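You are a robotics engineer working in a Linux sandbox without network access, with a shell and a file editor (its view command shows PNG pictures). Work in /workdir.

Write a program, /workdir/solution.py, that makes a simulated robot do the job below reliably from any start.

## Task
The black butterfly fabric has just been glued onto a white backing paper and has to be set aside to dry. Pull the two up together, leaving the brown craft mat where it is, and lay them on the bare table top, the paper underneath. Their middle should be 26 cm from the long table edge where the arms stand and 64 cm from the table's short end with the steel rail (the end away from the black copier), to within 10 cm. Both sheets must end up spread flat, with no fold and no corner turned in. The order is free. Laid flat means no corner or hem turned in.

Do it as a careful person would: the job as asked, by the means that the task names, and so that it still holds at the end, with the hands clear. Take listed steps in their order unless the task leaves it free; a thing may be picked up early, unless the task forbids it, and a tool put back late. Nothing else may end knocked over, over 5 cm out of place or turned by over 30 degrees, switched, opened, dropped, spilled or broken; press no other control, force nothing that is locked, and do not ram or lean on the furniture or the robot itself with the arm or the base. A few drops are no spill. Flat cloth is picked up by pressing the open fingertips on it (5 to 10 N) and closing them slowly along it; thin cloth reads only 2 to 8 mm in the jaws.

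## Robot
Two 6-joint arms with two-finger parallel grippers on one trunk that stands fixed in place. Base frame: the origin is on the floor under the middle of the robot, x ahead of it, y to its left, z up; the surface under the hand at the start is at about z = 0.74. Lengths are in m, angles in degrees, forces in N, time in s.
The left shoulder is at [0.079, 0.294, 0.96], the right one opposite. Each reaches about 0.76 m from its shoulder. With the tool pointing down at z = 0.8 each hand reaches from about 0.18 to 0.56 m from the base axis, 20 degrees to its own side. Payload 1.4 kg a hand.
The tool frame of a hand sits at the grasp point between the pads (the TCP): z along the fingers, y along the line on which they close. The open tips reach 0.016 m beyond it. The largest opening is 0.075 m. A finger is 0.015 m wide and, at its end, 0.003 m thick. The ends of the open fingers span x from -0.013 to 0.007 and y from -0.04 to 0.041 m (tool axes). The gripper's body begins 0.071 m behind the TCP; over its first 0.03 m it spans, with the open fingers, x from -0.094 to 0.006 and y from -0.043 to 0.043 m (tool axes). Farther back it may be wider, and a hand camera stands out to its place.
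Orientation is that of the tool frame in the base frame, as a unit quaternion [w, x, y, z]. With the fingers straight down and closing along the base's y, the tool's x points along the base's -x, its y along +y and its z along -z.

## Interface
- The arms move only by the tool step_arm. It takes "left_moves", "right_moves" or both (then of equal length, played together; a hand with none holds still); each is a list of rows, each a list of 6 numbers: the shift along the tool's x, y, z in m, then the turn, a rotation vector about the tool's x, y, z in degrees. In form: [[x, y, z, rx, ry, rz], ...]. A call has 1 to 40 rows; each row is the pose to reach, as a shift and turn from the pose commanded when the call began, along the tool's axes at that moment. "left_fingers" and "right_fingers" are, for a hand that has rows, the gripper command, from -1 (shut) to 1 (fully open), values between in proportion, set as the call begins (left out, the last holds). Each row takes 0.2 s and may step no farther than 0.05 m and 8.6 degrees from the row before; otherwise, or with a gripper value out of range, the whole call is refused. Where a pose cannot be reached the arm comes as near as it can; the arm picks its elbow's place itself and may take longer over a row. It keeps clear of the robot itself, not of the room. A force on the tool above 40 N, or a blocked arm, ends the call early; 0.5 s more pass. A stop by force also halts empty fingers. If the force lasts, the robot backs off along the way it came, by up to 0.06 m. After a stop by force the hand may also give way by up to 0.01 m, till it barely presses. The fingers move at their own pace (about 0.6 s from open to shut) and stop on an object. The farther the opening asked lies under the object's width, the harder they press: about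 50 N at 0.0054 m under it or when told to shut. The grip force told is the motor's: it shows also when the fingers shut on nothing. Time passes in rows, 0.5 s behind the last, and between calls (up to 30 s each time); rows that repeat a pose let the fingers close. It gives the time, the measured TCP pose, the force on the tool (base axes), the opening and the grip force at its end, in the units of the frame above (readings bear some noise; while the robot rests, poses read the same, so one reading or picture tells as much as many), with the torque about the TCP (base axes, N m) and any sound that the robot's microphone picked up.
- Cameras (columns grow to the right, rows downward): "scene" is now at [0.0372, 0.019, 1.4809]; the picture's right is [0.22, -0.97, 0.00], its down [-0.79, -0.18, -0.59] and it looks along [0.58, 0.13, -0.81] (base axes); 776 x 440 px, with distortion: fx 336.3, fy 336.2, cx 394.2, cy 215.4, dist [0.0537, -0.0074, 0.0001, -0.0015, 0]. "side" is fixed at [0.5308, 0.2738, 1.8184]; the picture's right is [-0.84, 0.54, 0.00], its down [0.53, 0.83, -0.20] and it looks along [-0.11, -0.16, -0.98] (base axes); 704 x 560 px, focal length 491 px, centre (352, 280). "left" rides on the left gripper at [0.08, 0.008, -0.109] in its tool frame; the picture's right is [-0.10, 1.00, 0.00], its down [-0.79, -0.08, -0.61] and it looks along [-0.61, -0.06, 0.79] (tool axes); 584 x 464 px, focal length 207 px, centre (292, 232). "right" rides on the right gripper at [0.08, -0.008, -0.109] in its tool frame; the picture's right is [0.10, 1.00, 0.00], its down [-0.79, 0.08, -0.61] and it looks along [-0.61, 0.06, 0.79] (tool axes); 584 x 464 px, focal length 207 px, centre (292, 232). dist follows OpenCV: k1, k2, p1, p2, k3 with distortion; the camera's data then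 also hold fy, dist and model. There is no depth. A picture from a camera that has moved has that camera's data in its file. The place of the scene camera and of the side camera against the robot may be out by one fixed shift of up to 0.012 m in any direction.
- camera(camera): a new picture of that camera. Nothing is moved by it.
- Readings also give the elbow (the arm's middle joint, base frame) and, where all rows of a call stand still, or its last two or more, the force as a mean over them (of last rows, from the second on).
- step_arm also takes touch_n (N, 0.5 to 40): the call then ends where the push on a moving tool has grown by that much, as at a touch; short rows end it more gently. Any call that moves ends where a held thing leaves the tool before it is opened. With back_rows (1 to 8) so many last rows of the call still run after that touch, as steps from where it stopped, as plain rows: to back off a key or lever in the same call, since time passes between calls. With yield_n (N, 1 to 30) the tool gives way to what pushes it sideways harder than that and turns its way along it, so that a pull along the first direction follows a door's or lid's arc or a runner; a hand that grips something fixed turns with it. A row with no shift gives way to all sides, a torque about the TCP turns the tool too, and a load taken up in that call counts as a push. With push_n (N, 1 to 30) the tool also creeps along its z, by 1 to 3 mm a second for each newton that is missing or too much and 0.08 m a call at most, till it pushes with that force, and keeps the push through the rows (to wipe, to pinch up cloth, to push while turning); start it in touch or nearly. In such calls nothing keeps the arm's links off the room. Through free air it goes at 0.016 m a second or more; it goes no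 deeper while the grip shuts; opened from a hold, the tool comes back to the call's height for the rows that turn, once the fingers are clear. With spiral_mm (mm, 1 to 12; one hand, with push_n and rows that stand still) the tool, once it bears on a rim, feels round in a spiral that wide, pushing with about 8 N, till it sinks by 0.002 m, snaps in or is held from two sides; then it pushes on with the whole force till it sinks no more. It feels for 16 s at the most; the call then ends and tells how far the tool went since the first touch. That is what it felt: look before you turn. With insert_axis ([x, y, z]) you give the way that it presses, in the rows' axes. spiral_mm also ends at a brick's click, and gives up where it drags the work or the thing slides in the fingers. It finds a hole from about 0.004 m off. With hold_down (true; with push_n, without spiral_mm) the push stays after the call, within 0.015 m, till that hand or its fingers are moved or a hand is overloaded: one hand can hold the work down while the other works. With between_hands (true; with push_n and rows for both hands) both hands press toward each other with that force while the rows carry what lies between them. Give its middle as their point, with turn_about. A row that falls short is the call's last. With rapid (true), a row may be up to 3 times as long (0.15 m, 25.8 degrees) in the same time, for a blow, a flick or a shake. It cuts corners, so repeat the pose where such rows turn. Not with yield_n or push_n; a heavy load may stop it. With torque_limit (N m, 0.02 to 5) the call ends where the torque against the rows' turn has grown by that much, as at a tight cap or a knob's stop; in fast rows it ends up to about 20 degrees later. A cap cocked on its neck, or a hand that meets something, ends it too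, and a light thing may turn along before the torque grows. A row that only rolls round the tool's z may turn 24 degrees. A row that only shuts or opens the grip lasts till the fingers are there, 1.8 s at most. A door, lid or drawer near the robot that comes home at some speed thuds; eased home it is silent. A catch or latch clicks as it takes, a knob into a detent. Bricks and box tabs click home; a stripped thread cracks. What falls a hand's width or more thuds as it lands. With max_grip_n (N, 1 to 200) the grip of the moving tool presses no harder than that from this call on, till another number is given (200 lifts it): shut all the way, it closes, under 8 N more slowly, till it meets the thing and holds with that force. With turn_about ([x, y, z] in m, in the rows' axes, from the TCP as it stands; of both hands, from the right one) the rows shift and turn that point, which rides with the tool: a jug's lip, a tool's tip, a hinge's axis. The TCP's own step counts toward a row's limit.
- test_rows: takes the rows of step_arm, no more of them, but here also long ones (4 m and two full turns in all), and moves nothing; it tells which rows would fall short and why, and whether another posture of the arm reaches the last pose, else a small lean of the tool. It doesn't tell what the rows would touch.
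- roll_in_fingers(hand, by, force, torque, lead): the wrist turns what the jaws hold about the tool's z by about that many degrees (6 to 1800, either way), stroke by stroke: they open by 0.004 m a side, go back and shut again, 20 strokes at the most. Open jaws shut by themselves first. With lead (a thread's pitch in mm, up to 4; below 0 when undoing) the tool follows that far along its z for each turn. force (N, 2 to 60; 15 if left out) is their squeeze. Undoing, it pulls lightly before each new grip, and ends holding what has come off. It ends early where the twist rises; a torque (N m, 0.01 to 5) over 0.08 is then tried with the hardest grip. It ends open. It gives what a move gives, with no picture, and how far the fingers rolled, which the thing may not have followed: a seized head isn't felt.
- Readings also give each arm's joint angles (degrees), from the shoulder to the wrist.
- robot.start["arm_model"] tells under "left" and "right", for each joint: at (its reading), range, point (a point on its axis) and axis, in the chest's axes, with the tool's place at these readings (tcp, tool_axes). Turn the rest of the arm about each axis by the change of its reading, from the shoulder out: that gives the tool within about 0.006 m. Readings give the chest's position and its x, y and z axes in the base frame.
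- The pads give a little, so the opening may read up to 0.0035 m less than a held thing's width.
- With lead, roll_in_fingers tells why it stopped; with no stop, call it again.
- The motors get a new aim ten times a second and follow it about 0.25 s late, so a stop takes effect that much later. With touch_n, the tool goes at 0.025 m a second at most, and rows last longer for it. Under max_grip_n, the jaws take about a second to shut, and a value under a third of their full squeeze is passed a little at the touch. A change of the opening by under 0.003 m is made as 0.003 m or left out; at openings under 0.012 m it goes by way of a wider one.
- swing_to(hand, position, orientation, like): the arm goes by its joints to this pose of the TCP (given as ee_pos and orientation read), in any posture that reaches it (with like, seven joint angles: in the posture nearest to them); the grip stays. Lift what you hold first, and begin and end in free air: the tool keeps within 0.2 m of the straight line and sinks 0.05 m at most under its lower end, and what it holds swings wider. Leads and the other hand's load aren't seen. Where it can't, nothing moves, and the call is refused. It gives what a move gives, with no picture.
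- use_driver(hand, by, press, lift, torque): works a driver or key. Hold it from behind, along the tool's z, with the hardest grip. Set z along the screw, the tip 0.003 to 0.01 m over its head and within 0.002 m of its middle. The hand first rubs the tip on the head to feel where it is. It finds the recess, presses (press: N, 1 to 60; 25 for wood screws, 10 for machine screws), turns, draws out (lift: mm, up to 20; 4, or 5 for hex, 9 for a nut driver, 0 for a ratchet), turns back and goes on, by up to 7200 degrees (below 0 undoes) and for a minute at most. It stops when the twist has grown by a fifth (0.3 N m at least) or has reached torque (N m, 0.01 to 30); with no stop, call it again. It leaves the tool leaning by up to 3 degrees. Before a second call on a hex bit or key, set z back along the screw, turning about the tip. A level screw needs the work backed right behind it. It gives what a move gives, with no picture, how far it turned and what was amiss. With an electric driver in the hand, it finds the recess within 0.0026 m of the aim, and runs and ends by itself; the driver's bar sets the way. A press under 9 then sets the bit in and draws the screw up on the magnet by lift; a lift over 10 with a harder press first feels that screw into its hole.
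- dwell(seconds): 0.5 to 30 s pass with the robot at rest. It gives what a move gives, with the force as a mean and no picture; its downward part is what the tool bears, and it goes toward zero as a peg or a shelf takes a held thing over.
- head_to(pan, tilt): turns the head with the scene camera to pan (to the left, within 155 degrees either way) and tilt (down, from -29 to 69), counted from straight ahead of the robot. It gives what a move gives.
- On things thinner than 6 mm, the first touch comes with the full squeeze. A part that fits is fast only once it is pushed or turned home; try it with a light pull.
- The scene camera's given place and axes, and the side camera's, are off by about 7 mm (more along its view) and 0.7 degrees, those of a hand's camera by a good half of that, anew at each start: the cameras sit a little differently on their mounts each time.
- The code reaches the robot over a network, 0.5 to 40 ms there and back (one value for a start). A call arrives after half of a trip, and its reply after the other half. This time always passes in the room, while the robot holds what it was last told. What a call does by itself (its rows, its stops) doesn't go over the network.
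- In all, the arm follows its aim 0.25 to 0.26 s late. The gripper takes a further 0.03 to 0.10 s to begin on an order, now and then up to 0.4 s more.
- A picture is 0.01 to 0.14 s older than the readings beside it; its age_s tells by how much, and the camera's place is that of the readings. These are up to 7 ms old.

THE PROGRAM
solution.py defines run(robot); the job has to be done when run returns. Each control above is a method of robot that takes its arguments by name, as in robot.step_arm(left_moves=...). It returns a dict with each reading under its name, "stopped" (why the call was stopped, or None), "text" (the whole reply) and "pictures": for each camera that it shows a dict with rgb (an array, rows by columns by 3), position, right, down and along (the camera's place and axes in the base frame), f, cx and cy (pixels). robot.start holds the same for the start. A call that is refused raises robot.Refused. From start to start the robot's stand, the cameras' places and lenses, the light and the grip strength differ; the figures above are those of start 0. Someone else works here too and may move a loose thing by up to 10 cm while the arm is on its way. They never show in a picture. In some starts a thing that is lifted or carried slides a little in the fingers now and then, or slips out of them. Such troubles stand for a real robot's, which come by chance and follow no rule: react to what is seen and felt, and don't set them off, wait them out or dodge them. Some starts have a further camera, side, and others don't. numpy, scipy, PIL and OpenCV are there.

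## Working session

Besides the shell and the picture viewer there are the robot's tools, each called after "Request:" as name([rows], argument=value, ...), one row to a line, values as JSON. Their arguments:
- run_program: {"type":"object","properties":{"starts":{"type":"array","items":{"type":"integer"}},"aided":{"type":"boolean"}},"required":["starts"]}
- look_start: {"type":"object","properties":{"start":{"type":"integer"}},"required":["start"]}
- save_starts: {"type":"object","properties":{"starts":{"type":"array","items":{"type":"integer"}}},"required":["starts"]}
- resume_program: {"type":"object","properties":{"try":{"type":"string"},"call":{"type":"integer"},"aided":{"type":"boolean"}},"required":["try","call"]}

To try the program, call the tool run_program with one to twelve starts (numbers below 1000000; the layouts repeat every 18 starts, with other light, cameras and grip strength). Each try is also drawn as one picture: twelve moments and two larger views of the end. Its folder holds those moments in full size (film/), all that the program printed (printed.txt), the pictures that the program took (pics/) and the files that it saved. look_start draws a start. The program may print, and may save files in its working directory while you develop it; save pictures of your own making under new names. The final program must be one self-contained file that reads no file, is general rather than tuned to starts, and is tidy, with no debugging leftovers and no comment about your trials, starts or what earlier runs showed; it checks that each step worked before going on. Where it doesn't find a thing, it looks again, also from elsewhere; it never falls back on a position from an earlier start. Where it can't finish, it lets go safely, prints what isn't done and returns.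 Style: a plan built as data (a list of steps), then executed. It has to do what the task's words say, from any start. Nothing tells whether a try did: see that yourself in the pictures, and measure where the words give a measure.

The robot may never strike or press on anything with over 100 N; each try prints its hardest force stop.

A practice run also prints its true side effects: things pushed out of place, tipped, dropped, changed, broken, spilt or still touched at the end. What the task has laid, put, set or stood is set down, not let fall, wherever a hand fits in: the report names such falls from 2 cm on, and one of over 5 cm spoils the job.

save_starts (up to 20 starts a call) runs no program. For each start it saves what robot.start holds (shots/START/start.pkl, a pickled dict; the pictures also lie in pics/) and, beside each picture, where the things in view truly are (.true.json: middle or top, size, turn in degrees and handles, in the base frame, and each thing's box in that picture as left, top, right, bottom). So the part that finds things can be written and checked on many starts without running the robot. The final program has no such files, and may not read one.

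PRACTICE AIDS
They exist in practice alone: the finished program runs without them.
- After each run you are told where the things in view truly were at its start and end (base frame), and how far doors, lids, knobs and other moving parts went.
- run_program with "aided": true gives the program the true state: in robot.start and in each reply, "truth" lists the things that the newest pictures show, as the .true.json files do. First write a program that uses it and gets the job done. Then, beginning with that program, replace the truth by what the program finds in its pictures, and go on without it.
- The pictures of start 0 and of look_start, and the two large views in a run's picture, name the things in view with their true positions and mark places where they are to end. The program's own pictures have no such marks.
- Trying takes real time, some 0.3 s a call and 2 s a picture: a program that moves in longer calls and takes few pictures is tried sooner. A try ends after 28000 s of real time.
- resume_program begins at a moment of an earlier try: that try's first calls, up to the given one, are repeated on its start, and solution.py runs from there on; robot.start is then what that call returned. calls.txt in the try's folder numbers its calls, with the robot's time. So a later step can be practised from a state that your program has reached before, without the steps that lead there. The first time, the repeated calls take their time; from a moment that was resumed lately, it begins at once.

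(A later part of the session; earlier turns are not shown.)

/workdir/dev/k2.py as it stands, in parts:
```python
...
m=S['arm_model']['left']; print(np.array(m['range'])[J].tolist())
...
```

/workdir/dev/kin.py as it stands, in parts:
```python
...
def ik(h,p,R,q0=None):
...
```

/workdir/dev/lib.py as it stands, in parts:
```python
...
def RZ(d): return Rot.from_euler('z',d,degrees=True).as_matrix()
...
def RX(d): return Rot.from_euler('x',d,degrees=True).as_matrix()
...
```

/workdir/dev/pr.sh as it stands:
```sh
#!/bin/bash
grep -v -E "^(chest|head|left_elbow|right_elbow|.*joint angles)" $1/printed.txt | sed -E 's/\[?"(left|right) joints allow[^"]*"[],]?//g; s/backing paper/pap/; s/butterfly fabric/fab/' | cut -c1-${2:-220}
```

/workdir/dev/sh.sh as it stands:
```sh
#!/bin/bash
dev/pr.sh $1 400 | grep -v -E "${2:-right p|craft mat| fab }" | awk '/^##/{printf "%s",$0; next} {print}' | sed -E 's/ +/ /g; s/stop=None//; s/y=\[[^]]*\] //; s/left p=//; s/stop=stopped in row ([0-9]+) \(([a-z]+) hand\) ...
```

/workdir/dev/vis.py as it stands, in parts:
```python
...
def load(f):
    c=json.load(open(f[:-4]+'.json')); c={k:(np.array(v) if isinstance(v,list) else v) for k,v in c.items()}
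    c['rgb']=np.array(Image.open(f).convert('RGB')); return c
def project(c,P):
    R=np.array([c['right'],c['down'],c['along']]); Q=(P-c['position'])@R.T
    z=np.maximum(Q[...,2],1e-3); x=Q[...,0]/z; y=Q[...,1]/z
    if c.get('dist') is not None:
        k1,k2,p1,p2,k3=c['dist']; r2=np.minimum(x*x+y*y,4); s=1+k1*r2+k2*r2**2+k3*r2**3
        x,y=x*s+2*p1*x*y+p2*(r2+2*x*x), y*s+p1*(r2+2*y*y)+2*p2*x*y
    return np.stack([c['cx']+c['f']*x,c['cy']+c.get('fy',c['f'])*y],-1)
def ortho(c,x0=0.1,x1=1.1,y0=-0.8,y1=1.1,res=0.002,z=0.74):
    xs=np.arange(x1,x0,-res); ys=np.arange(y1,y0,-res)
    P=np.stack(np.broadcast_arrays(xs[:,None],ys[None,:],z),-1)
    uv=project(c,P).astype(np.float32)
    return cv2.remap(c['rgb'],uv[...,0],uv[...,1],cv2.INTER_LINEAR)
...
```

View /tmp/m.png

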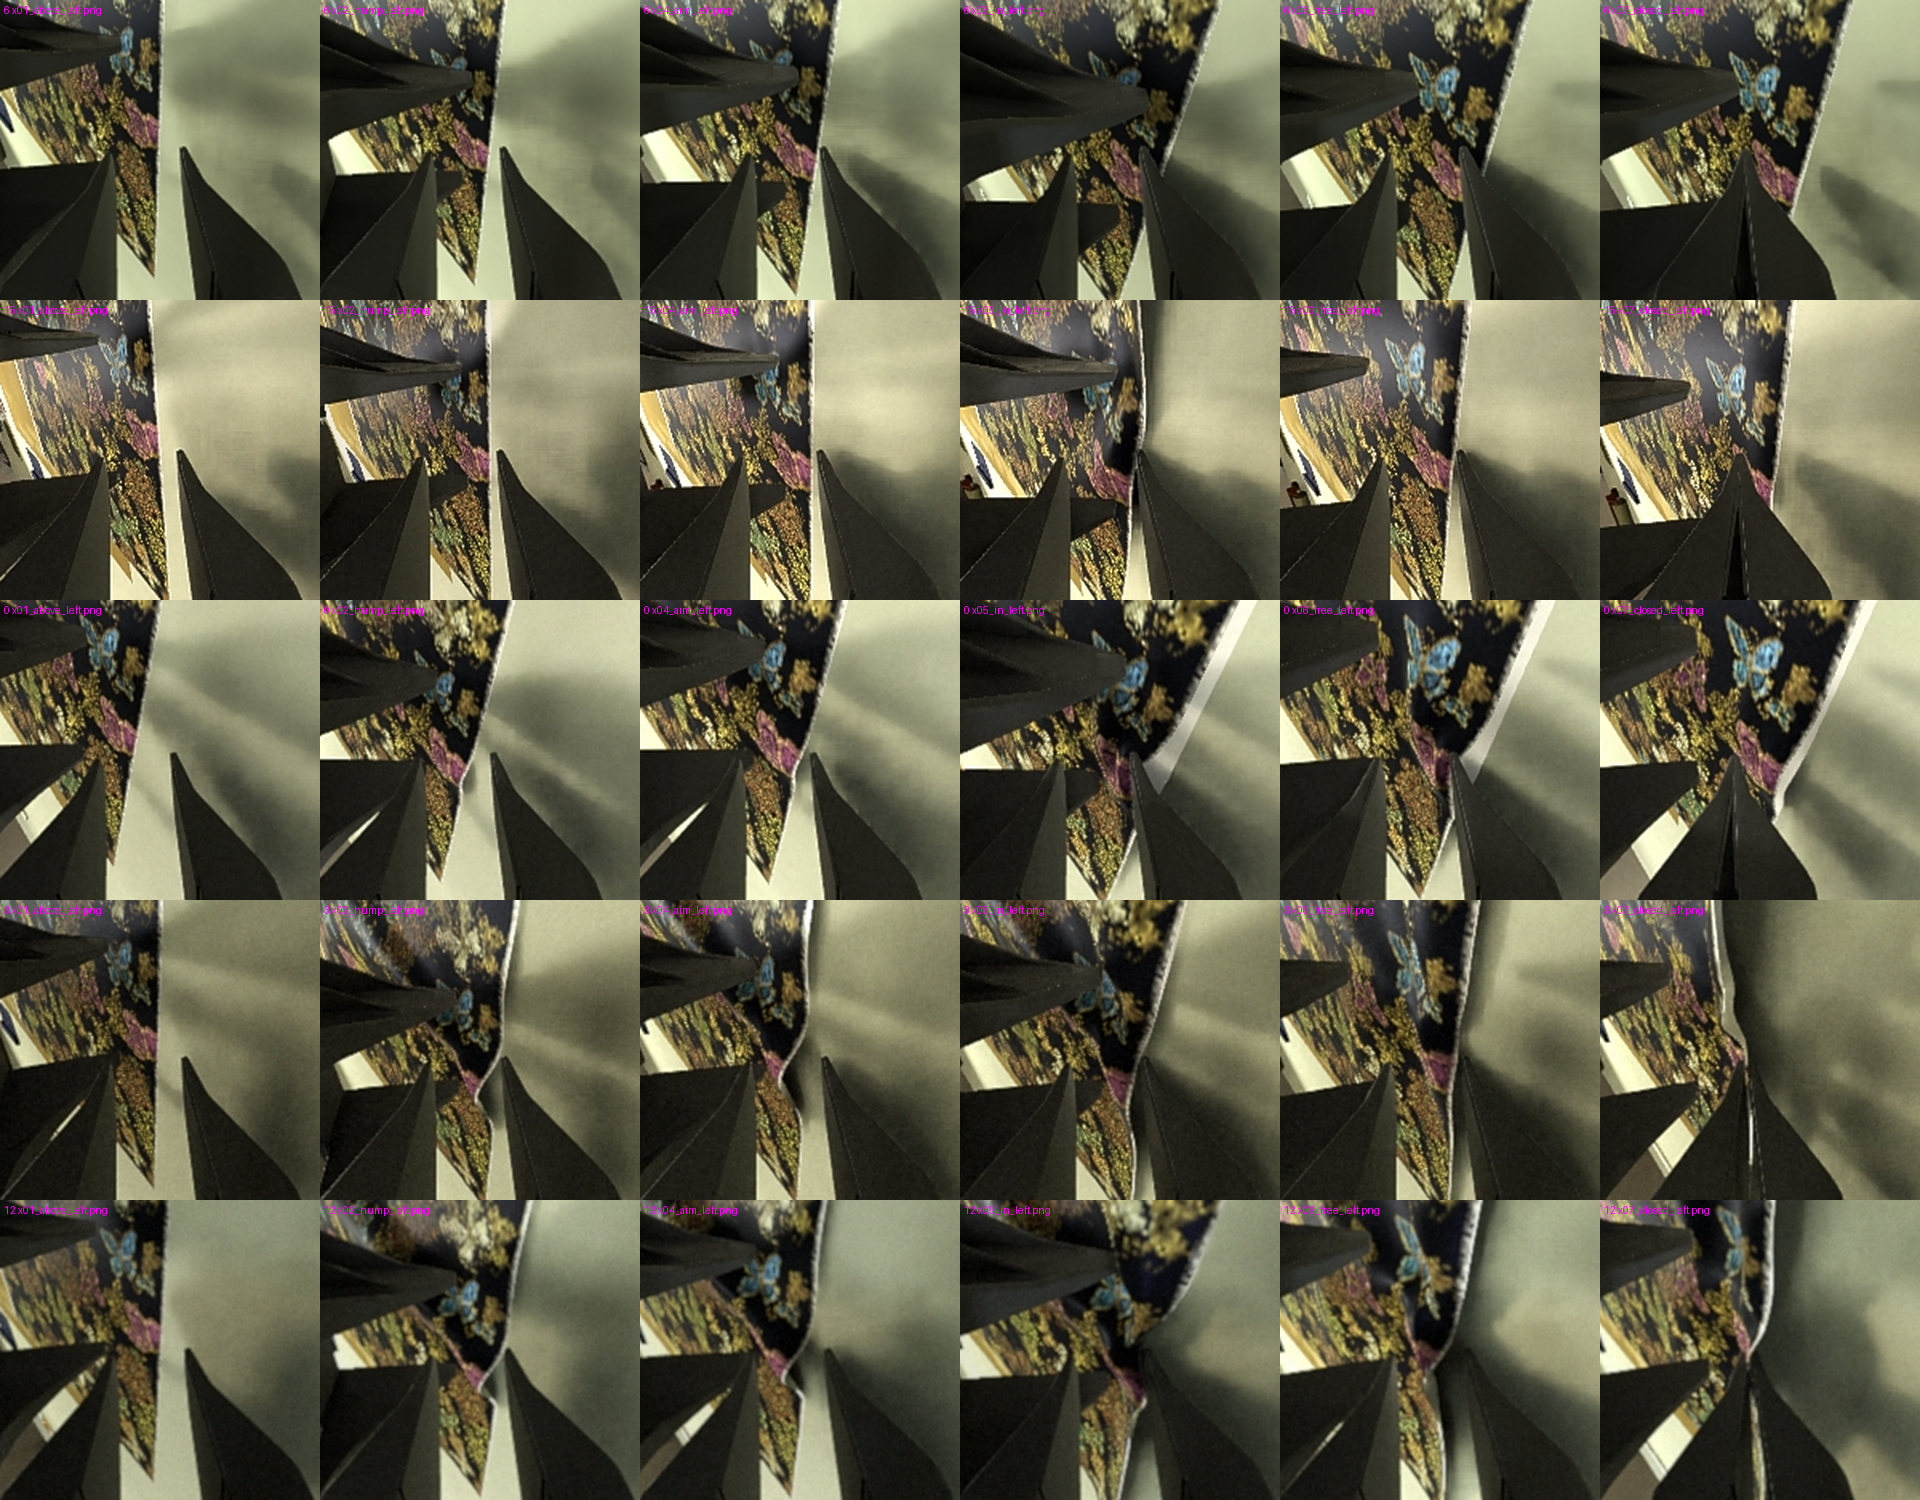

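```bash
cd /workdir; cat dev/k2.py; python3 - <<'E'
import sys; sys.path.insert(0,'dev')
from vis import *
from PIL import ImageDraw
c=load('runs/013_start15/x01_above_left.png'); print({k:v for k,v in c.items() if k!='rgb'})
# draw tool-frame grid on plane x=+0.007
pos=np.array([0.08,0.008,-0.109]); R=np.array([[-0.10,1.0,0],[-0.79,-0.08,-0.61],[-0.61,-0.06,0.79]]); 
U,_,Vt=np.linalg.svd(R); R=U@Vt
t=dict(position=pos,right=R[0],down=R[1],along=R[2],f=c['f'],cx=c['cx'],cy=c['cy'])
out=[]
for f in ['runs/013_start15/x01_above_left.png','runs/013_start6/x01_above_left.png','runs/013_start9/x01_above_left.png']:
    c=load(f); t['f']=c['f']
    ys=np.arange(-0.07,0.07,0.00025); zs=np.arange(0.03,-0.12,-0.00025)
    P=np.stack(np.broadcast_arrays(0.007,ys[None,:],zs[:,None]),-1)
    uv=project(t,P).astype(np.float32)
    im=cv2.remap(c['rgb'],uv[...,0],uv[...,1],cv2.INTER_LINEAR)
    im=(255*(im/255.)**0.6).astype(np.uint8)
    for k in range(0,600,40): im[k,::3]=(255,0,0)
    for k in range(0,560,40): im[::3,k]=(255,0,0)
    out.append(im)
Image.fromarray(np.hstack(out)).save('/tmp/m.png')
E
for s in 3 9 12; do dev/sh.sh runs/013_start$s 'craft mat| fab ' | grep -E -A1 'push turn|level|hump turn' | grep 'right p'| cut -c1-200; dev/sh.sh runs/013_start$s 'craft mat' | grep -E 'T (slid|hump|free|closed|end)' | cut -c1-200; done
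```

```text
from kin import *
import sys
def scoop(psi,phi,side):
    z=RZ(psi)@np.array([np.cos(np.radians(phi)),0,-np.sin(np.radians(phi))])
    x=RZ(psi)@np.array([0,side,0.]); return np.array([x,np.cross(z,x),z]).T
m=S['arm_model']['left']; print(np.array(m['range'])[J].tolist())
for name,p in (('pick',(0.41,0.11,0.755)),('lift',(0.43,0.2,0.86)),('rel',(0.48,0.40,0.765)),('rel2',(0.44,0.39,0.765)),('pick1',(0.46,0.06,0.755)),('rel1',(0.53,0.35,0.765)),('rel2b',(0.53,0.40,0.765))):
  for phi in (35,45):
    for side in (1,-1):
      out=[]
      for psi in (-90,-80,-70,-60,-50):
        best=None
        for q0 in ([0,60,80,-30,90,0],[0,60,80,40,40,60],[0,60,80,40,140,-60],[20,60,80,60,140,60],[20,60,80,60,40,-60]):
            q,e=ik('left',np.array(p),scoop(psi,phi,side),q0)
            if best is None or e<best[1]: best=(q,e)
            if e<0.05: break
        q,e=best
        out.append(f"{psi}:{q.round().astype(int).tolist() if e<0.05 else 'x%.1f'%e}")
      print(name,phi,side,' '.join(out).replace(', ',','))
{'position': array([0.3299, 0.2606, 0.8306]), 'right': array([ 0.0901,  0.5239, -0.847 ]), 'down': array([0.7854, 0.4855, 0.3838]), 'along': array([ 0.6123, -0.6999, -0.3677]), 'f': 207.0, 'cx': 292.0, 'cy': 232.0, 'age_s': 0.02}
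 right p=[0.423,0.0946,0.7633] z=[-0.019,0.526,-0.85] F=[-4.3,-5.2,8.1] M=[-0.14,0.18,0.07] w=0.0744 g=0.0 
 right p=[0.4246,0.0973,0.7631] z=[-0.021,0.54,-0.841] F=[-5.2,-4.4,9.6] M=[-0.14,0.17,0.03] w=0.0744 g=0.1 
 right p=[0.4264,0.0994,0.7628] z=[-0.023,0.546,-0.838] F=[-4.2,-4.2,10.2] M=[-0.17,0.12,-0.05] w=0.0744 g=0.1 
 right p=[0.4298,0.1036,0.763] z=[-0.024,0.562,-0.827] F=[-2.3,-2.7,10.6] M=[-0.17,0.11,0.03] w=0.0624 g=0.9 
 T slid pap [0.439,-0.054,0.74] [[0.588,0.128,0.74],[0.274,0.113,0.74],[0.291,-0.235,0.74],[0.604,-0.22,0.74]] top 0.74 open 1.0
 T slid fab [0.439,-0.051,0.741] [[0.588,0.128,0.741],[0.274,0.113,0.741],[0.29,-0.229,0.741],[0.604,-0.214,0.741]] top 0.741 open 1.0
 T hump pap [0.447,-0.033,0.742] [[0.598,0.146,0.74],[0.292,0.138,0.748],[0.294,-0.209,0.74],[0.608,-0.202,0.74]] top 0.755 open 1.0
 T hump fab [0.447,-0.03,0.743] [[0.598,0.145,0.741],[0.292,0.138,0.748],[0.294,-0.204,0.741],[0.608,-0.196,0.741]] top 0.755 open 1.0
 T free pap [0.443,-0.039,0.742] [[0.593,0.14,0.743],[0.284,0.129,0.74],[0.293,-0.218,0.74],[0.606,-0.207,0.74]] top 0.75 open 1.0
 T free fab [0.443,-0.036,0.742] [[0.593,0.14,0.743],[0.284,0.129,0.741],[0.292,-0.213,0.741],[0.606,-0.201,0.741]] top 0.751 open 1.0
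 T closed pap [0.445,-0.046,0.743] [[0.595,0.133,0.755],[0.287,0.117,0.775],[0.294,-0.225,0.74],[0.608,-0.213,0.74]] top 0.775 open 1.0
 T closed fab [0.445,-0.043,0.743] [[0.595,0.133,0.756],[0.287,0.117,0.776],[0.294,-0.219,0.741],[0.608,-0.208,0.741]] top 0.776 open 1.0
 T end pap [0.522,0.234,0.742] [[0.647,0.431,0.746],[0.342,0.377,0.766],[0.396,0.037,0.741],[0.706,0.089,0.74]] top 0.766 open 1.0
 T end fab [0.522,0.237,0.742] [[0.647,0.431,0.747],[0.342,0.377,0.766],[0.395,0.042,0.741],[0.705,0.094,0.741]] top 0.766 open 1.0
 right p=[0.4299,0.0909,0.7618] z=[0.041,0.544,-0.838] F=[-5.8,-3.6,7.2] M=[-0.13,-0.2,-0.1] w=0.0749 g=0.1 
 right p=[0.4319,0.0939,0.7613] z=[0.048,0.555,-0.83] F=[0.9,0.7,8.6] M=[-0.11,0.11,0.01] w=0.0749 g=0.1 
 right p=[0.4323,0.0977,0.761] z=[0.046,0.573,-0.818] F=[-2.6,-3.1,10.2] M=[-0.04,0.08,-0.03] w=0.0614 g=0.7 
 T slid pap [0.433,-0.048,0.74] [[0.59,0.125,0.74],[0.276,0.126,0.74],[0.275,-0.221,0.74],[0.589,-0.223,0.74]] top 0.74 open 1.0
 T slid fab [0.433,-0.045,0.741] [[0.59,0.125,0.741],[0.276,0.126,0.741],[0.275,-0.216,0.741],[0.589,-0.217,0.741]] top 0.741 open 1.0
 T hump pap [0.444,-0.027,0.742] [[0.608,0.138,0.74],[0.303,0.156,0.74],[0.277,-0.191,0.74],[0.591,-0.209,0.74]] top 0.753 open 1.0
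 T hump fab [0.444,-0.024,0.742] [[0.608,0.138,0.741],[0.303,0.156,0.741],[0.278,-0.185,0.741],[0.591,-0.203,0.741]] top 0.754 open 1.0
 T free pap [0.438,-0.037,0.741] [[0.598,0.135,0.74],[0.285,0.139,0.743],[0.279,-0.209,0.74],[0.593,-0.213,0.74]] top 0.753 open 1.0
 T free fab [0.438,-0.034,0.741] [[0.598,0.135,0.741],[0.285,0.139,0.743],[0.279,-0.203,0.741],[0.593,-0.207,0.741]] top 0.753 open 1.0
 T closed pap [0.438,-0.037,0.742] [[0.596,0.136,0.746],[0.283,0.136,0.759],[0.279,-0.21,0.74],[0.593,-0.212,0.74]] top 0.762 open 1.0
 T closed fab [0.438,-0.034,0.742] [[0.596,0.135,0.747],[0.283,0.136,0.759],[0.279,-0.204,0.741],[0.593,-0.206,0.741]] top 0.762 open 1.0
 T end pap [0.514,0.238,0.741] [[0.649,0.429,0.741],[0.338,0.393,0.744],[0.378,0.047,0.74],[0.69,0.084,0.74]] top 0.753 open 1.0
 T end fab [0.513,0.241,0.741] [[0.649,0.429,0.741],[0.338,0.393,0.745],[0.377,0.053,0.741],[0.689,0.089,0.741]] top 0.754 open 1.0
 right p=[0.4253,0.0851,0.7596] z=[0.014,0.541,-0.841] F=[-2.8,-3.4,8.7] M=[-0.07,0.19,0.05] w=0.0749 g=0.1 
 right p=[0.4265,0.0877,0.7591] z=[0.004,0.55,-0.835] F=[-3.9,-4.3,7.9] M=[-0.09,0.25,0.05] w=0.0749 g=0.0 
 right p=[0.4304,0.092,0.7587] z=[-0.001,0.565,-0.825] F=[-4.5,-4.0,8.7] M=[-0.08,0.14,-0.01] w=0.0749 g=0.0 
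 right p=[0.4317,0.0934,0.7584] z=[-0.0,0.572,-0.82] F=[-4.4,-5.3,10.1] M=[-0.07,0.09,0.04] w=0.0749 g=0.1 
 right p=[0.4331,0.0959,0.758] z=[0.001,0.579,-0.815] F=[-4.8,-3.8,10.9] M=[-0.05,0.07,0.04] w=0.0622 g=0.8 
 T slid pap [0.435,-0.05,0.74] [[0.593,0.122,0.74],[0.279,0.125,0.74],[0.276,-0.223,0.74],[0.59,-0.226,0.74]] top 0.74 open 1.0
 T slid fab [0.435,-0.048,0.741] [[0.593,0.122,0.741],[0.279,0.125,0.741],[0.276,-0.217,0.741],[0.59,-0.22,0.741]] top 0.741 open 1.0
 T hump pap [0.438,-0.03,0.742] [[0.603,0.134,0.74],[0.299,0.154,0.74],[0.271,-0.193,0.74],[0.584,-0.213,0.74]] top 0.755 open 1.0
 T hump fab [0.439,-0.027,0.743] [[0.602,0.134,0.741],[0.299,0.153,0.741],[0.271,-0.187,0.741],[0.584,-0.207,0.741]] top 0.756 open 1.0
 T free pap [0.433,-0.042,0.743] [[0.596,0.124,0.747],[0.293,0.139,0.747],[0.267,-0.207,0.74],[0.581,-0.223,0.74]] top 0.764 open 1.0
 T free fab [0.433,-0.039,0.744] [[0.596,0.124,0.747],[0.293,0.139,0.748],[0.267,-0.201,0.741],[0.581,-0.217,0.741]] top 0.764 open 1.0
 T closed pap [0.432,-0.041,0.743] [[0.595,0.125,0.749],[0.287,0.137,0.763],[0.266,-0.206,0.74],[0.58,-0.222,0.74]] top 0.763 open 1.0
 T closed fab [0.432,-0.038,0.743] [[0.595,0.125,0.75],[0.287,0.137,0.763],[0.267,-0.201,0.741],[0.58,-0.216,0.741]] top 0.763 open 1.0
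 T end pap [0.506,0.241,0.743] [[0.642,0.429,0.76],[0.336,0.395,0.765],[0.369,0.052,0.74],[0.681,0.085,0.74]] top 0.766 open 1.0
 T end fab [0.506,0.244,0.743] [[0.642,0.429,0.76],[0.336,0.395,0.766],[0.368,0.057,0.741],[0.68,0.091,0.741]] top 0.768 open 1.0
```

View /tmp/m.png

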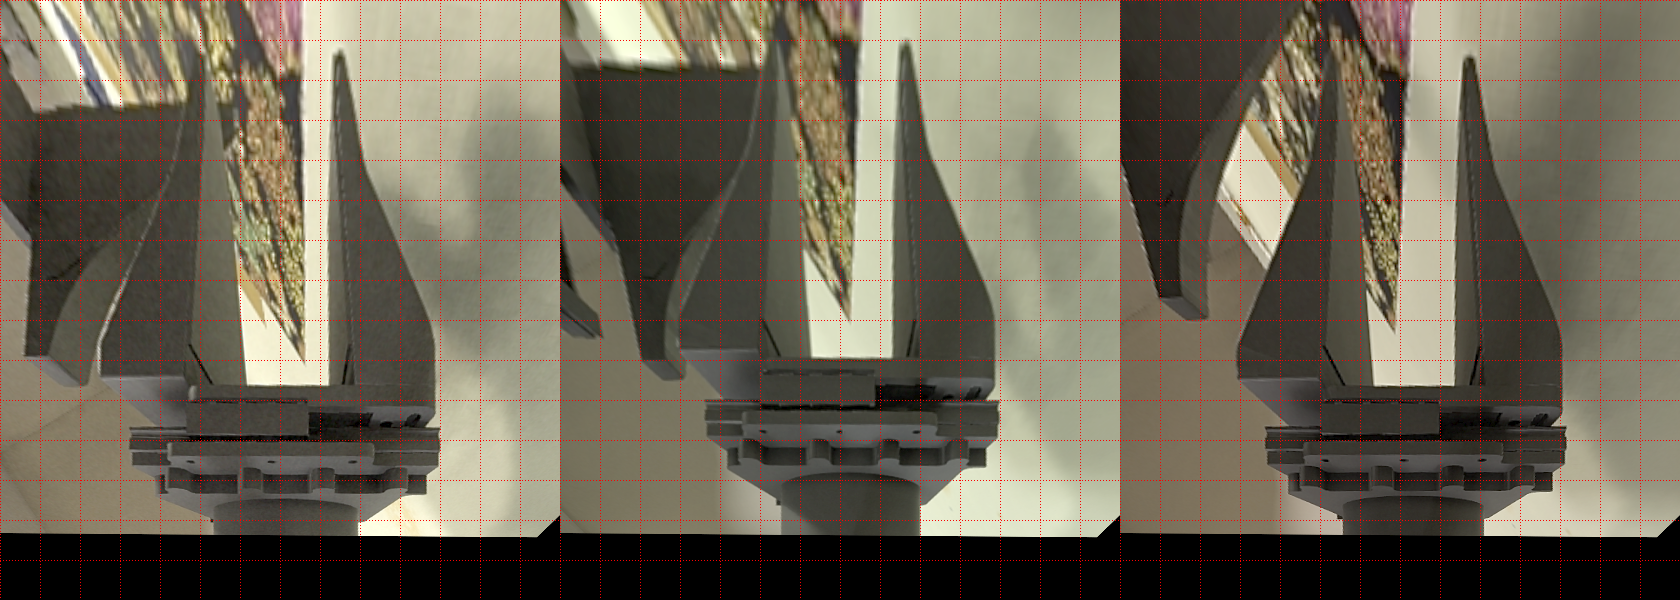

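```bash
cd /workdir; grep -h -o -E "stop=stopped[^']{0,200}" runs/*/printed.txt | sed -E 's/[0-9.]+/N/g' | cut -c1-200 | sort | uniq -c | sort -rn | head; grep -h -o -E "\['[^]]*\]$" runs/*/printed.txt | sed -E 's/-?[0-9.]+/N/g' | cut -c1-260 | sort | uniq -c | sort -rn | head -20; head -30 runs/013_start9/calls.txt | cut -c1-220; grep -n -m3 -A22 '^## .*time_s' runs/002_start0/printed.txt | head -60 | cut -c1-200
```

```text
      4 stop=stopped in row N (left hand): the held thing left the tool; the commanded pose is now the measured one
      1 stop=stopped in row N (right hand): the held thing left the tool; the commanded pose is now the measured one
      1 stop=stopped in row N (left hand): the arm was blocked (arm near the robot
1 1.2 s head_to
2 3.9 s step_arm
3 4.8 s step_arm
4 7.2 s step_arm
5 9.1 s step_arm
6 12.2 s step_arm
7 13.4 s step_arm
8 13.4 s camera
9 13.7 s camera
10 16.3 s step_arm
11 19.0 s step_arm
12 19.9 s step_arm
13 19.9 s camera
14 20.1 s camera
15 20.3 s camera
16 20.5 s camera
17 23.1 s step_arm
18 24.2 s step_arm
19 25.4 s step_arm
20 25.4 s camera
21 25.6 s camera
22 25.8 s camera
23 27.7 s step_arm
24 27.8 s camera
25 27.9 s camera
26 28.9 s step_arm
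27 29.8 s step_arm
28 29.8 s camera
29 31.5 s step_arm
30 31.5 s camera
2:## park time_s: 2.5
3-left_ee_pos: [0.2488, 0.5006, 0.9989]
4-left_orientation: [0.0, -0.002, 1.0, 0.004]
5-left_ft_force: [-2.4, -4.0, -2.9]
6-left_ft_torque: [0.09, 0.01, 0.02]
7-left_grip_width: 0.075
8-left_grip_force: 0.1
9-left_joint angles: [-40.6, 7.5, 0.0, 92.3, 79.9, 90.4, -40.4]
10-left_elbow: [0.1011, 0.335, 1.2221]
11-right_ee_pos: [0.1993, -0.4993, 0.9998]
12-right_orientation: [-0.003, 0.003, 1.0, -0.005]
13-right_ft_force: [-2.3, 3.4, -4.2]
14-right_ft_torque: [-0.1, 0.01, -0.08]
15-right_grip_width: 0.075
16-right_grip_force: 0.1
17-right_joint angles: [-47.0, -0.4, 0.0, 100.5, 79.6, 90.7, -46.7]
18-right_elbow: [0.072, -0.3131, 1.224]
19-left joints allow a turn about the tool's z of: [70.0, -170.0]
20-right joints allow a turn about the tool's z of: [180.0, -70.0]
21-chest position: [0.0001, -0.0001, 0.9599]
22-chest axes: [[1.0, 0.0, 0.0], [0.0, 1.0, 0.0], [0.0, 0.0, 1.0]]
23-head pan, tilt: [12.9, 53.8]
24:## head time_s: 3.7
25-left_ee_pos: [0.2488, 0.5008, 0.999]
26-left_orientation: [0.0, -0.003, 1.0, 0.004]
27-left_ft_force: [-2.7, -2.8, -2.3]
28-left_ft_torque: [0.05, 0.03, 0.04]
29-left_grip_width: 0.075
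30-left_grip_force: 0.0
31-left_joint angles: [-40.6, 7.5, 0.0, 92.3, 79.8, 90.4, -40.3]
32-left_elbow: [0.1011, 0.335, 1.2221]
33-right_ee_pos: [0.1994, -0.4995, 0.9999]
34-right_orientation: [-0.003, 0.004, 1.0, -0.006]
35-right_ft_force: [-2.3, 2.3, -2.2]
36-right_ft_torque: [-0.07, 0.03, 0.0]
37-right_grip_width: 0.075
38-right_grip_force: 0.0
39-right_joint angles: [-47.1, -0.4, 0.0, 100.5, 79.6, 90.7, -46.7]
40-right_elbow: [0.072, -0.3131, 1.224]
41-chest position: [0.0001, -0.0001, 0.9599]
42-chest axes: [[1.0, 0.0, 0.0], [0.0, 1.0, 0.0], [0.0, 0.0, 1.0]]
43-head pan, tilt: [0.0, 58.0]
44-    T clear backing paper [0.41, -0.216, 0.74] [[0.567, -0.042, 0.74], [0.253, -0.042, 0.74], [0.253, -0.39, 0.74], [0.567, -0.39, 0.74]] top 0.74 open 1.0
45-    T clear butterfly fabric [0.41, -0.213, 0.741] [[0.567, -0.042, 0.741], [0.253, -0.042, 0.741], [0.253, -0.384, 0.741], [0.567, -0.384, 0.741]] top 0.741 open 1.0
46-## head t=5.5 stop=None
--
63:## touch time_s: 13.0
64-left_ee_pos: [0.3985, 0.199, 0.8244]
65-left_orientation: [0.243, 0.663, 0.665, -0.241]
66-left_ft_force: [0.7, -0.1, -0.3]
67-left_ft_torque: [0.0, 0.01, 0.0]
68-left_grip_width: 0.075
69-left_grip_force: 0.2
70-left_joint angles: [4.7, 24.3, 0.0, 115.0, 36.5, 50.1, -83.6]
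71-left_elbow: [0.1879, 0.289, 1.2008]
72-right_ee_pos: [0.4108, -0.0992, 0.7698]
73-right_orientation: [-0.003, 0.002, 1.0, -0.001]
74-right_ft_force: [2.2, 0.5, -0.8]
75-right_ft_torque: [0.02, 0.05, 0.01]
76-right_grip_width: 0.075
```

```bash
cd /workdir; python3 - <<'E'
import pickle,numpy as np
S=pickle.load(open('shots/0/start.pkl','rb'))
print([k for k in S]); print(S['arm_model']['left'])
E
sed -n 1,40p runs/013_start9/printed.txt | cut -c1-240 | grep -E -A2 '## (pushR|above|up|slide)' | head -30
```

```text
['stopped', 'text', 'time_s', 'left_ee_pos', 'left_orientation', 'left_ft_force', 'left_ft_torque', 'left_grip_width', 'left_grip_force', 'left_joint angles', 'left_elbow', 'right_ee_pos', 'right_orientation', 'right_ft_force', 'right_ft_torque', 'right_grip_width', 'right_grip_force', 'right_joint angles', 'right_elbow', 'chest position', 'chest axes', 'head pan, tilt', 'pictures', 'arm_model']
{'at': [18.35, 16.51, 0.0, 92.13, 71.1, 90.26, 18.29], 'range': [[-148.0, 173.0], [-88.0, 118.0], [0.0, 0.0], [2.0, 175.0], [-88.0, 88.0], [2.0, 178.0], [-118.0, 118.0]], 'point': [[0.06, 0.3, -0.0409], [0.079, 0.2937, 0.0], [0.079, 0.2937, 0.0], [0.1502, 0.2701, 0.2531], [0.3887, 0.191, 0.2317], [0.4266, 0.1784, 0.1578], [0.3893, 0.191, 0.1224]], 'axis': [[0.0, 0.0, -1.0], [0.3148, 0.9492, 0.0], [0.0, 0.0, 0.0], [0.3148, 0.9492, 0.0], [0.3148, 0.9492, 0.0], [0.9492, -0.3148, 0.0046], [-0.0057, -0.0028, 1.0]], 'slides': [False, False, False, False, False, False, False], 'tcp': [0.346, 0.1914, -0.0089], 'tool_axes': [[-1.0, 0.001, -0.0057], [0.001, 1.0, 0.0028], [0.0057, 0.0028, -1.0]]}
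## above t=3.9 stop=None
     left p=[0.4105, -0.0728, 0.8038] z=[0.234, -0.248, -0.94] y=[0.726, 0.688, -0.001] F=[-7.6, 8.5, 0.2] M=[0.0, 0.02, 0.0] w=0.0 g=41.3
     right p=[0.4094, -0.4252, 0.804] z=[-0.002, -0.012, -1.0] y=[0.004, 1.0, -0.012] F=[-7.4, 3.0, 0.6] M=[-0.06, 0.04, -0.06] w=0.0 g=41.5 ["left joints allow a turn about the tool's z of: [120.0, -120.0]", "right joints allow a turn abou
## above t=4.8 stop=None
     left p=[0.4133, -0.0777, 0.77] z=[0.241, -0.259, -0.935] y=[0.732, 0.681, -0.0] F=[0.5, -0.3, 1.2] M=[0.04, 0.01, 0.04] w=0.0 g=42.5
     right p=[0.413, -0.4249, 0.7669] z=[0.014, 0.0, -1.0] y=[-0.006, 1.0, -0.0] F=[-0.8, 1.4, 1.2] M=[-0.05, 0.03, -0.04] w=0.0 g=41.8 ["left joints allow a turn about the tool's z of: [120.0, -120.0]", "right joints allow a turn about the
## pushR t=7.2 stop=None
     left p=[0.4131, -0.0776, 0.7698] z=[0.241, -0.259, -0.935] y=[0.732, 0.681, -0.0] F=[0.0, -0.4, 1.9] M=[0.08, 0.02, 0.01] w=0.0 g=41.3
     right p=[0.4133, -0.425, 0.7557] z=[0.014, 0.0, -1.0] y=[-0.006, 1.0, -0.0] F=[-2.6, 1.2, 9.7] M=[0.04, 0.02, -0.04] w=0.0 g=41.6 ["right joints allow a turn about the tool's z of: [140.0, -100.0]"]
--
## slide t=12.2 stop=None
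     left p=[0.4652, 0.069, 0.7554] z=[0.342, -0.368, -0.865] y=[0.75, 0.661, 0.016] F=[2.4, -4.4, 7.3] M=[-0.05, 0.02, 0.08] w=0.0 g=41.9
     right p=[0.4134, -0.4249, 0.7553] z=[0.014, 0.0, -1.0] y=[-0.006, 1.0, -0.0] F=[-4.4, 0.2, 12.3] M=[0.12, 0.0, -0.03] w=0.0 g=41.0 ["left joints allow a turn about the tool's z of: [100.0, -140.0]"]
## up t=13.4 stop=None
     left p=[0.4387, 0.0925, 0.7949] z=[0.219, -0.256, -0.942] y=[0.739, 0.674, -0.011] F=[2.8, -1.5, -2.9] M=[-0.05, -0.02, -0.02] w=0.0 g=41.5
     right p=[0.4107, -0.4237, 0.8449] z=[-0.004, 0.006, -1.0] y=[-0.006, 1.0, 0.006] F=[-3.1, 1.3, -2.0] M=[-0.08, -0.05, -0.04] w=0.0 g=42.0 ["left joints allow a turn about the tool's z of: [100.0, -140.0]", "right joints allow a turn ab
--
## above t=19.0 stop=None
     left p=[0.4091, 0.1763, 0.798] z=[0.151, -0.811, -0.565] y=[-0.087, 0.559, -0.825] F=[-3.8, 0.2, 2.7] M=[0.05, -0.06, -0.04] w=0.0299 g=0.0
     right p=[0.4145, 0.0738, 0.8076] z=[0.016, 0.496, -0.868] y=[-1.0, 0.007, -0.014] F=[0.7, 2.0, -0.2] M=[-0.08, 0.1, -0.08] w=0.0749 g=0.0 ["left joints allow a turn about the tool's z of: [130.0, -110.0]", "right joints allow a turn ab
## above t=19.9 stop=None
     left p=[0.4048, 0.1669, 0.778] z=[0.129, -0.809, -0.573] y=[-0.101, 0.564, -0.82] F=[-1.5, -0.1, 1.9] M=[-0.02, 0.02, -0.06] w=0.0299 g=0.1
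     right p=[0.4168, 0.0777, 0.7664] z=[-0.004, 0.5, -0.866] y=[-1.0, -0.006, 0.001] F=[-6.3, -3.7, 1.5] M=[-0.05, 0.04, -0.05] w=0.0749 g=0.1 ["left joints allow a turn about the tool's z of: [140.0, -100.0]", "right joints allow a turn a
```

```bash
cd /workdir/dev; cat > k3.py <<'E'
from kin import *
B=np.array([[-1.,0,0],[0,0,-1],[0,-1,0]]).T
def M(th,al): return RX(th)@RZ(al)@B
def L(th,al): return RZ(al)@RX(th)@B
def tab(name,p,Rs):
    out=[]
    for k,R in Rs:
        best=None
        for q0 in ([0,60,80,40,40,60],[0,60,80,40,140,-60],[20,60,80,60,140,60],[20,60,80,60,40,-60]):
            q,e=ik('left',np.array(p),R,q0)
            if best is None or e<best[1]: best=(q,e)
            if e<0.05: break
        q,e=best
        out.append(f"{k}:{q.round().astype(int).tolist() if e<0.05 else 'x%.1f'%e}")
    print(name,p,' '.join(out).replace(', ',','))
A=(0,10,20,30,40)
for p in ((0.42,0.12,0.76),(0.47,0.07,0.76),(0.47,0.12,0.76),(0.39,0.19,0.76)): tab('pick25',p,[(a,L(25,a)) for a in A])
for p in ((0.45,0.2,0.87),(0.52,0.35,0.87)): tab('lift48',p,[(a,M(48,a)) for a in A])
for p in ((0.48,0.41,0.78),(0.51,0.41,0.78),(0.53,0.41,0.78),(0.56,0.41,0.78),(0.56,0.36,0.78)): tab('rel25',p,[(a,M(25,a)) for a in A])
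for p in ((0.51,0.42,0.77),(0.56,0.42,0.77),(0.50,0.47,0.82),(0.54,0.47,0.82)): tab('rel45',p,[(a,M(45,a)) for a in A])
E
python3 k3.py; cd ..; for s in 0 3 6 9 12 15; do dev/sh.sh runs/013_start$s 'craft mat| fab ' | grep -E -A1 '## (above|in |upR)' | grep 'right p' | tail -3 | cut -c1-90; echo; done | head -24
```

```text
pick25 (0.42, 0.12, 0.76) 0:[4,57,100,15,25,10] 10:[4,52,114,-13,28,30] 20:[4,51,125,-37,34,46] 30:[5,51,133,-55,42,59] 40:[7,52,140,-69,52,68]
pick25 (0.47, 0.07, 0.76) 0:[10,64,85,11,27,22] 10:[10,59,100,-15,32,40] 20:[10,56,111,-35,39,54] 30:[12,55,119,-49,47,65] 40:[14,55,126,-61,58,73]
pick25 (0.47, 0.12, 0.76) 0:[4,65,82,26,25,9] 10:[3,58,99,-3,28,29] 20:[3,55,111,-27,34,46] 30:[4,54,121,-45,41,58] 40:[6,54,128,-58,51,68]
pick25 (0.39, 0.19, 0.76) 0:[-6,57,100,36,26,-14] 10:[-8,51,115,9,25,6] 20:[-8,48,128,-19,27,26] 30:[-8,48,138,-44,33,43] 40:[-7,50,146,-65,40,57]
lift48 (0.45, 0.2, 0.87) 0:[-1,43,81,58,48,-2] 10:[-2,33,97,38,48,6] 20:[-2,25,111,20,50,14] 30:[-2,18,124,1,53,22] 40:[-1,14,135,-18,59,29]
lift48 (0.52, 0.35, 0.87) 0:x2.0 10:[-19,63,43,78,47,-17] 20:[-20,49,69,53,45,-9] 30:[-21,39,88,31,44,0] 40:[-22,32,104,8,44,10]
rel25 (0.48, 0.41, 0.78) 0:x4.4 10:x1.9 20:[-33,79,46,80,26,-36] 30:[-35,65,74,46,22,-19] 40:[-36,56,97,8,20,4]
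rel25 (0.51, 0.41, 0.78) 0:x5.3 10:x2.7 20:x0.1 30:[-33,69,66,46,21,-14] 40:[-34,59,91,5,21,10]
rel25 (0.53, 0.41, 0.78) 0:x6.0 10:x3.4 20:x0.8 30:[-32,72,59,46,21,-10] 40:[-32,62,86,5,22,13]
rel25 (0.56, 0.41, 0.78) 0:x7.3 10:x4.6 20:x1.9 30:[-30,79,45,49,22,-6] 40:[-30,66,77,5,22,17]
rel25 (0.56, 0.36, 0.78) 0:x5.6 10:x2.8 20:x0.1 30:[-25,68,68,25,23,7] 40:[-25,61,90,-12,26,28]
rel45 (0.51, 0.42, 0.77) 0:x2.8 10:x0.3 20:[-29,68,57,57,42,-22] 30:[-30,58,79,32,39,-12] 40:[-31,52,96,6,37,-1]
rel45 (0.56, 0.42, 0.77) 0:x5.4 10:x2.8 20:x0.2 30:[-28,67,60,38,39,-8] 40:[-28,59,82,10,39,3]
rel45 (0.5, 0.47, 0.82) 0:x4.6 10:x2.1 20:[-34,74,34,80,42,-30] 30:[-36,59,65,52,38,-21] 40:[-37,50,85,27,35,-10]
rel45 (0.54, 0.47, 0.82) 0:x6.3 10:x3.8 20:x1.3 30:[-33,68,47,58,38,-17] 40:[-35,56,74,28,36,-6]
 right p=[0.418,0.0858,0.77] z=[-0.037,0.499,-0.866] F=[0.3,0.0,1.6] M=[-0.12,0.0,-0.08] w
 right p=[0.4263,0.1023,0.76] z=[-0.049,0.564,-0.824] F=[-3.1,-3.2,10.7] M=[-0.17,0.36,0.0
 right p=[0.4175,0.0926,0.7842] z=[-0.093,0.488,-0.868] F=[-6.4,-6.0,-0.8] M=[0.08,0.01,0.

 right p=[0.4158,0.0833,0.7661] z=[-0.036,0.487,-0.873] F=[-5.5,-4.3,1.0] M=[-0.05,0.02,-0
 right p=[0.4311,0.1045,0.7623] z=[-0.023,0.566,-0.824] F=[-7.1,-6.9,13.1] M=[-0.11,-0.06,
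 right p=[0.4236,0.0961,0.791] z=[-0.065,0.498,-0.865] F=[-3.2,-2.5,-1.4] M=[0.07,-0.04,0.

 right p=[0.4111,0.0877,0.7672] z=[-0.052,0.489,-0.87] F=[-3.7,-3.6,0.9] M=[-0.05,0.01,-0.
 right p=[0.4256,0.1061,0.7564] z=[-0.023,0.566,-0.824] F=[-4.2,-5.2,11.3] M=[0.06,0.32,-0
 right p=[0.4161,0.0945,0.7786] z=[-0.061,0.474,-0.879] F=[0.9,-2.0,-3.2] M=[0.12,0.07,-0.

 right p=[0.4168,0.0777,0.7664] z=[-0.004,0.5,-0.866] F=[-6.3,-3.7,1.5] M=[-0.05,0.04,-0.0
 right p=[0.4338,0.1014,0.7604] z=[0.046,0.589,-0.807] F=[-3.1,-4.1,11.8] M=[-0.04,0.16,0.
 right p=[0.4228,0.087,0.7799] z=[-0.019,0.495,-0.869] F=[0.8,-1.3,-2.0] M=[0.09,-0.01,0.0

 right p=[0.4203,0.0749,0.7691] z=[0.007,0.5,-0.866] F=[-2.1,-2.3,2.3] M=[-0.06,-0.01,-0.0
 right p=[0.435,0.0981,0.7577] z=[0.0,0.588,-0.809] F=[-3.4,-2.8,12.3] M=[-0.04,0.04,0.03]
 right p=[0.4254,0.0856,0.7806] z=[-0.05,0.497,-0.867] F=[8.3,5.9,-2.8] M=[-0.06,0.09,0.0]

 right p=[0.4149,0.0858,0.7681] z=[-0.003,0.497,-0.868] F=[-3.3,-2.2,1.7] M=[-0.05,-0.01,-
 right p=[0.427,0.1083,0.7526] z=[0.018,0.58,-0.815] F=[-4.3,-3.5,10.7] M=[0.09,0.25,-0.04
 right p=[0.4191,0.0962,0.7785] z=[-0.024,0.495,-0.869] F=[-0.7,-1.6,-1.9] M=[0.11,0.0,-0.
```

```bash
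cd /workdir; python3 - <<'E'
import sys,glob; sys.path.insert(0,'dev')
from vis import *
rows=[]
for t in ('x01','x02','x03','x04'):
    row=[]
    for s in (0,3,6,9,12,15):
        c=load(glob.glob(f'runs/013_start{s}/{t}*_left.png')[0])
        row.append(ortho(c,0.36,0.54,0.05,0.20,0.0005))
    rows.append(np.hstack(row))
Image.fromarray(np.vstack(rows)).save('/tmp/m.png')
E
```

```text
(no output)
```

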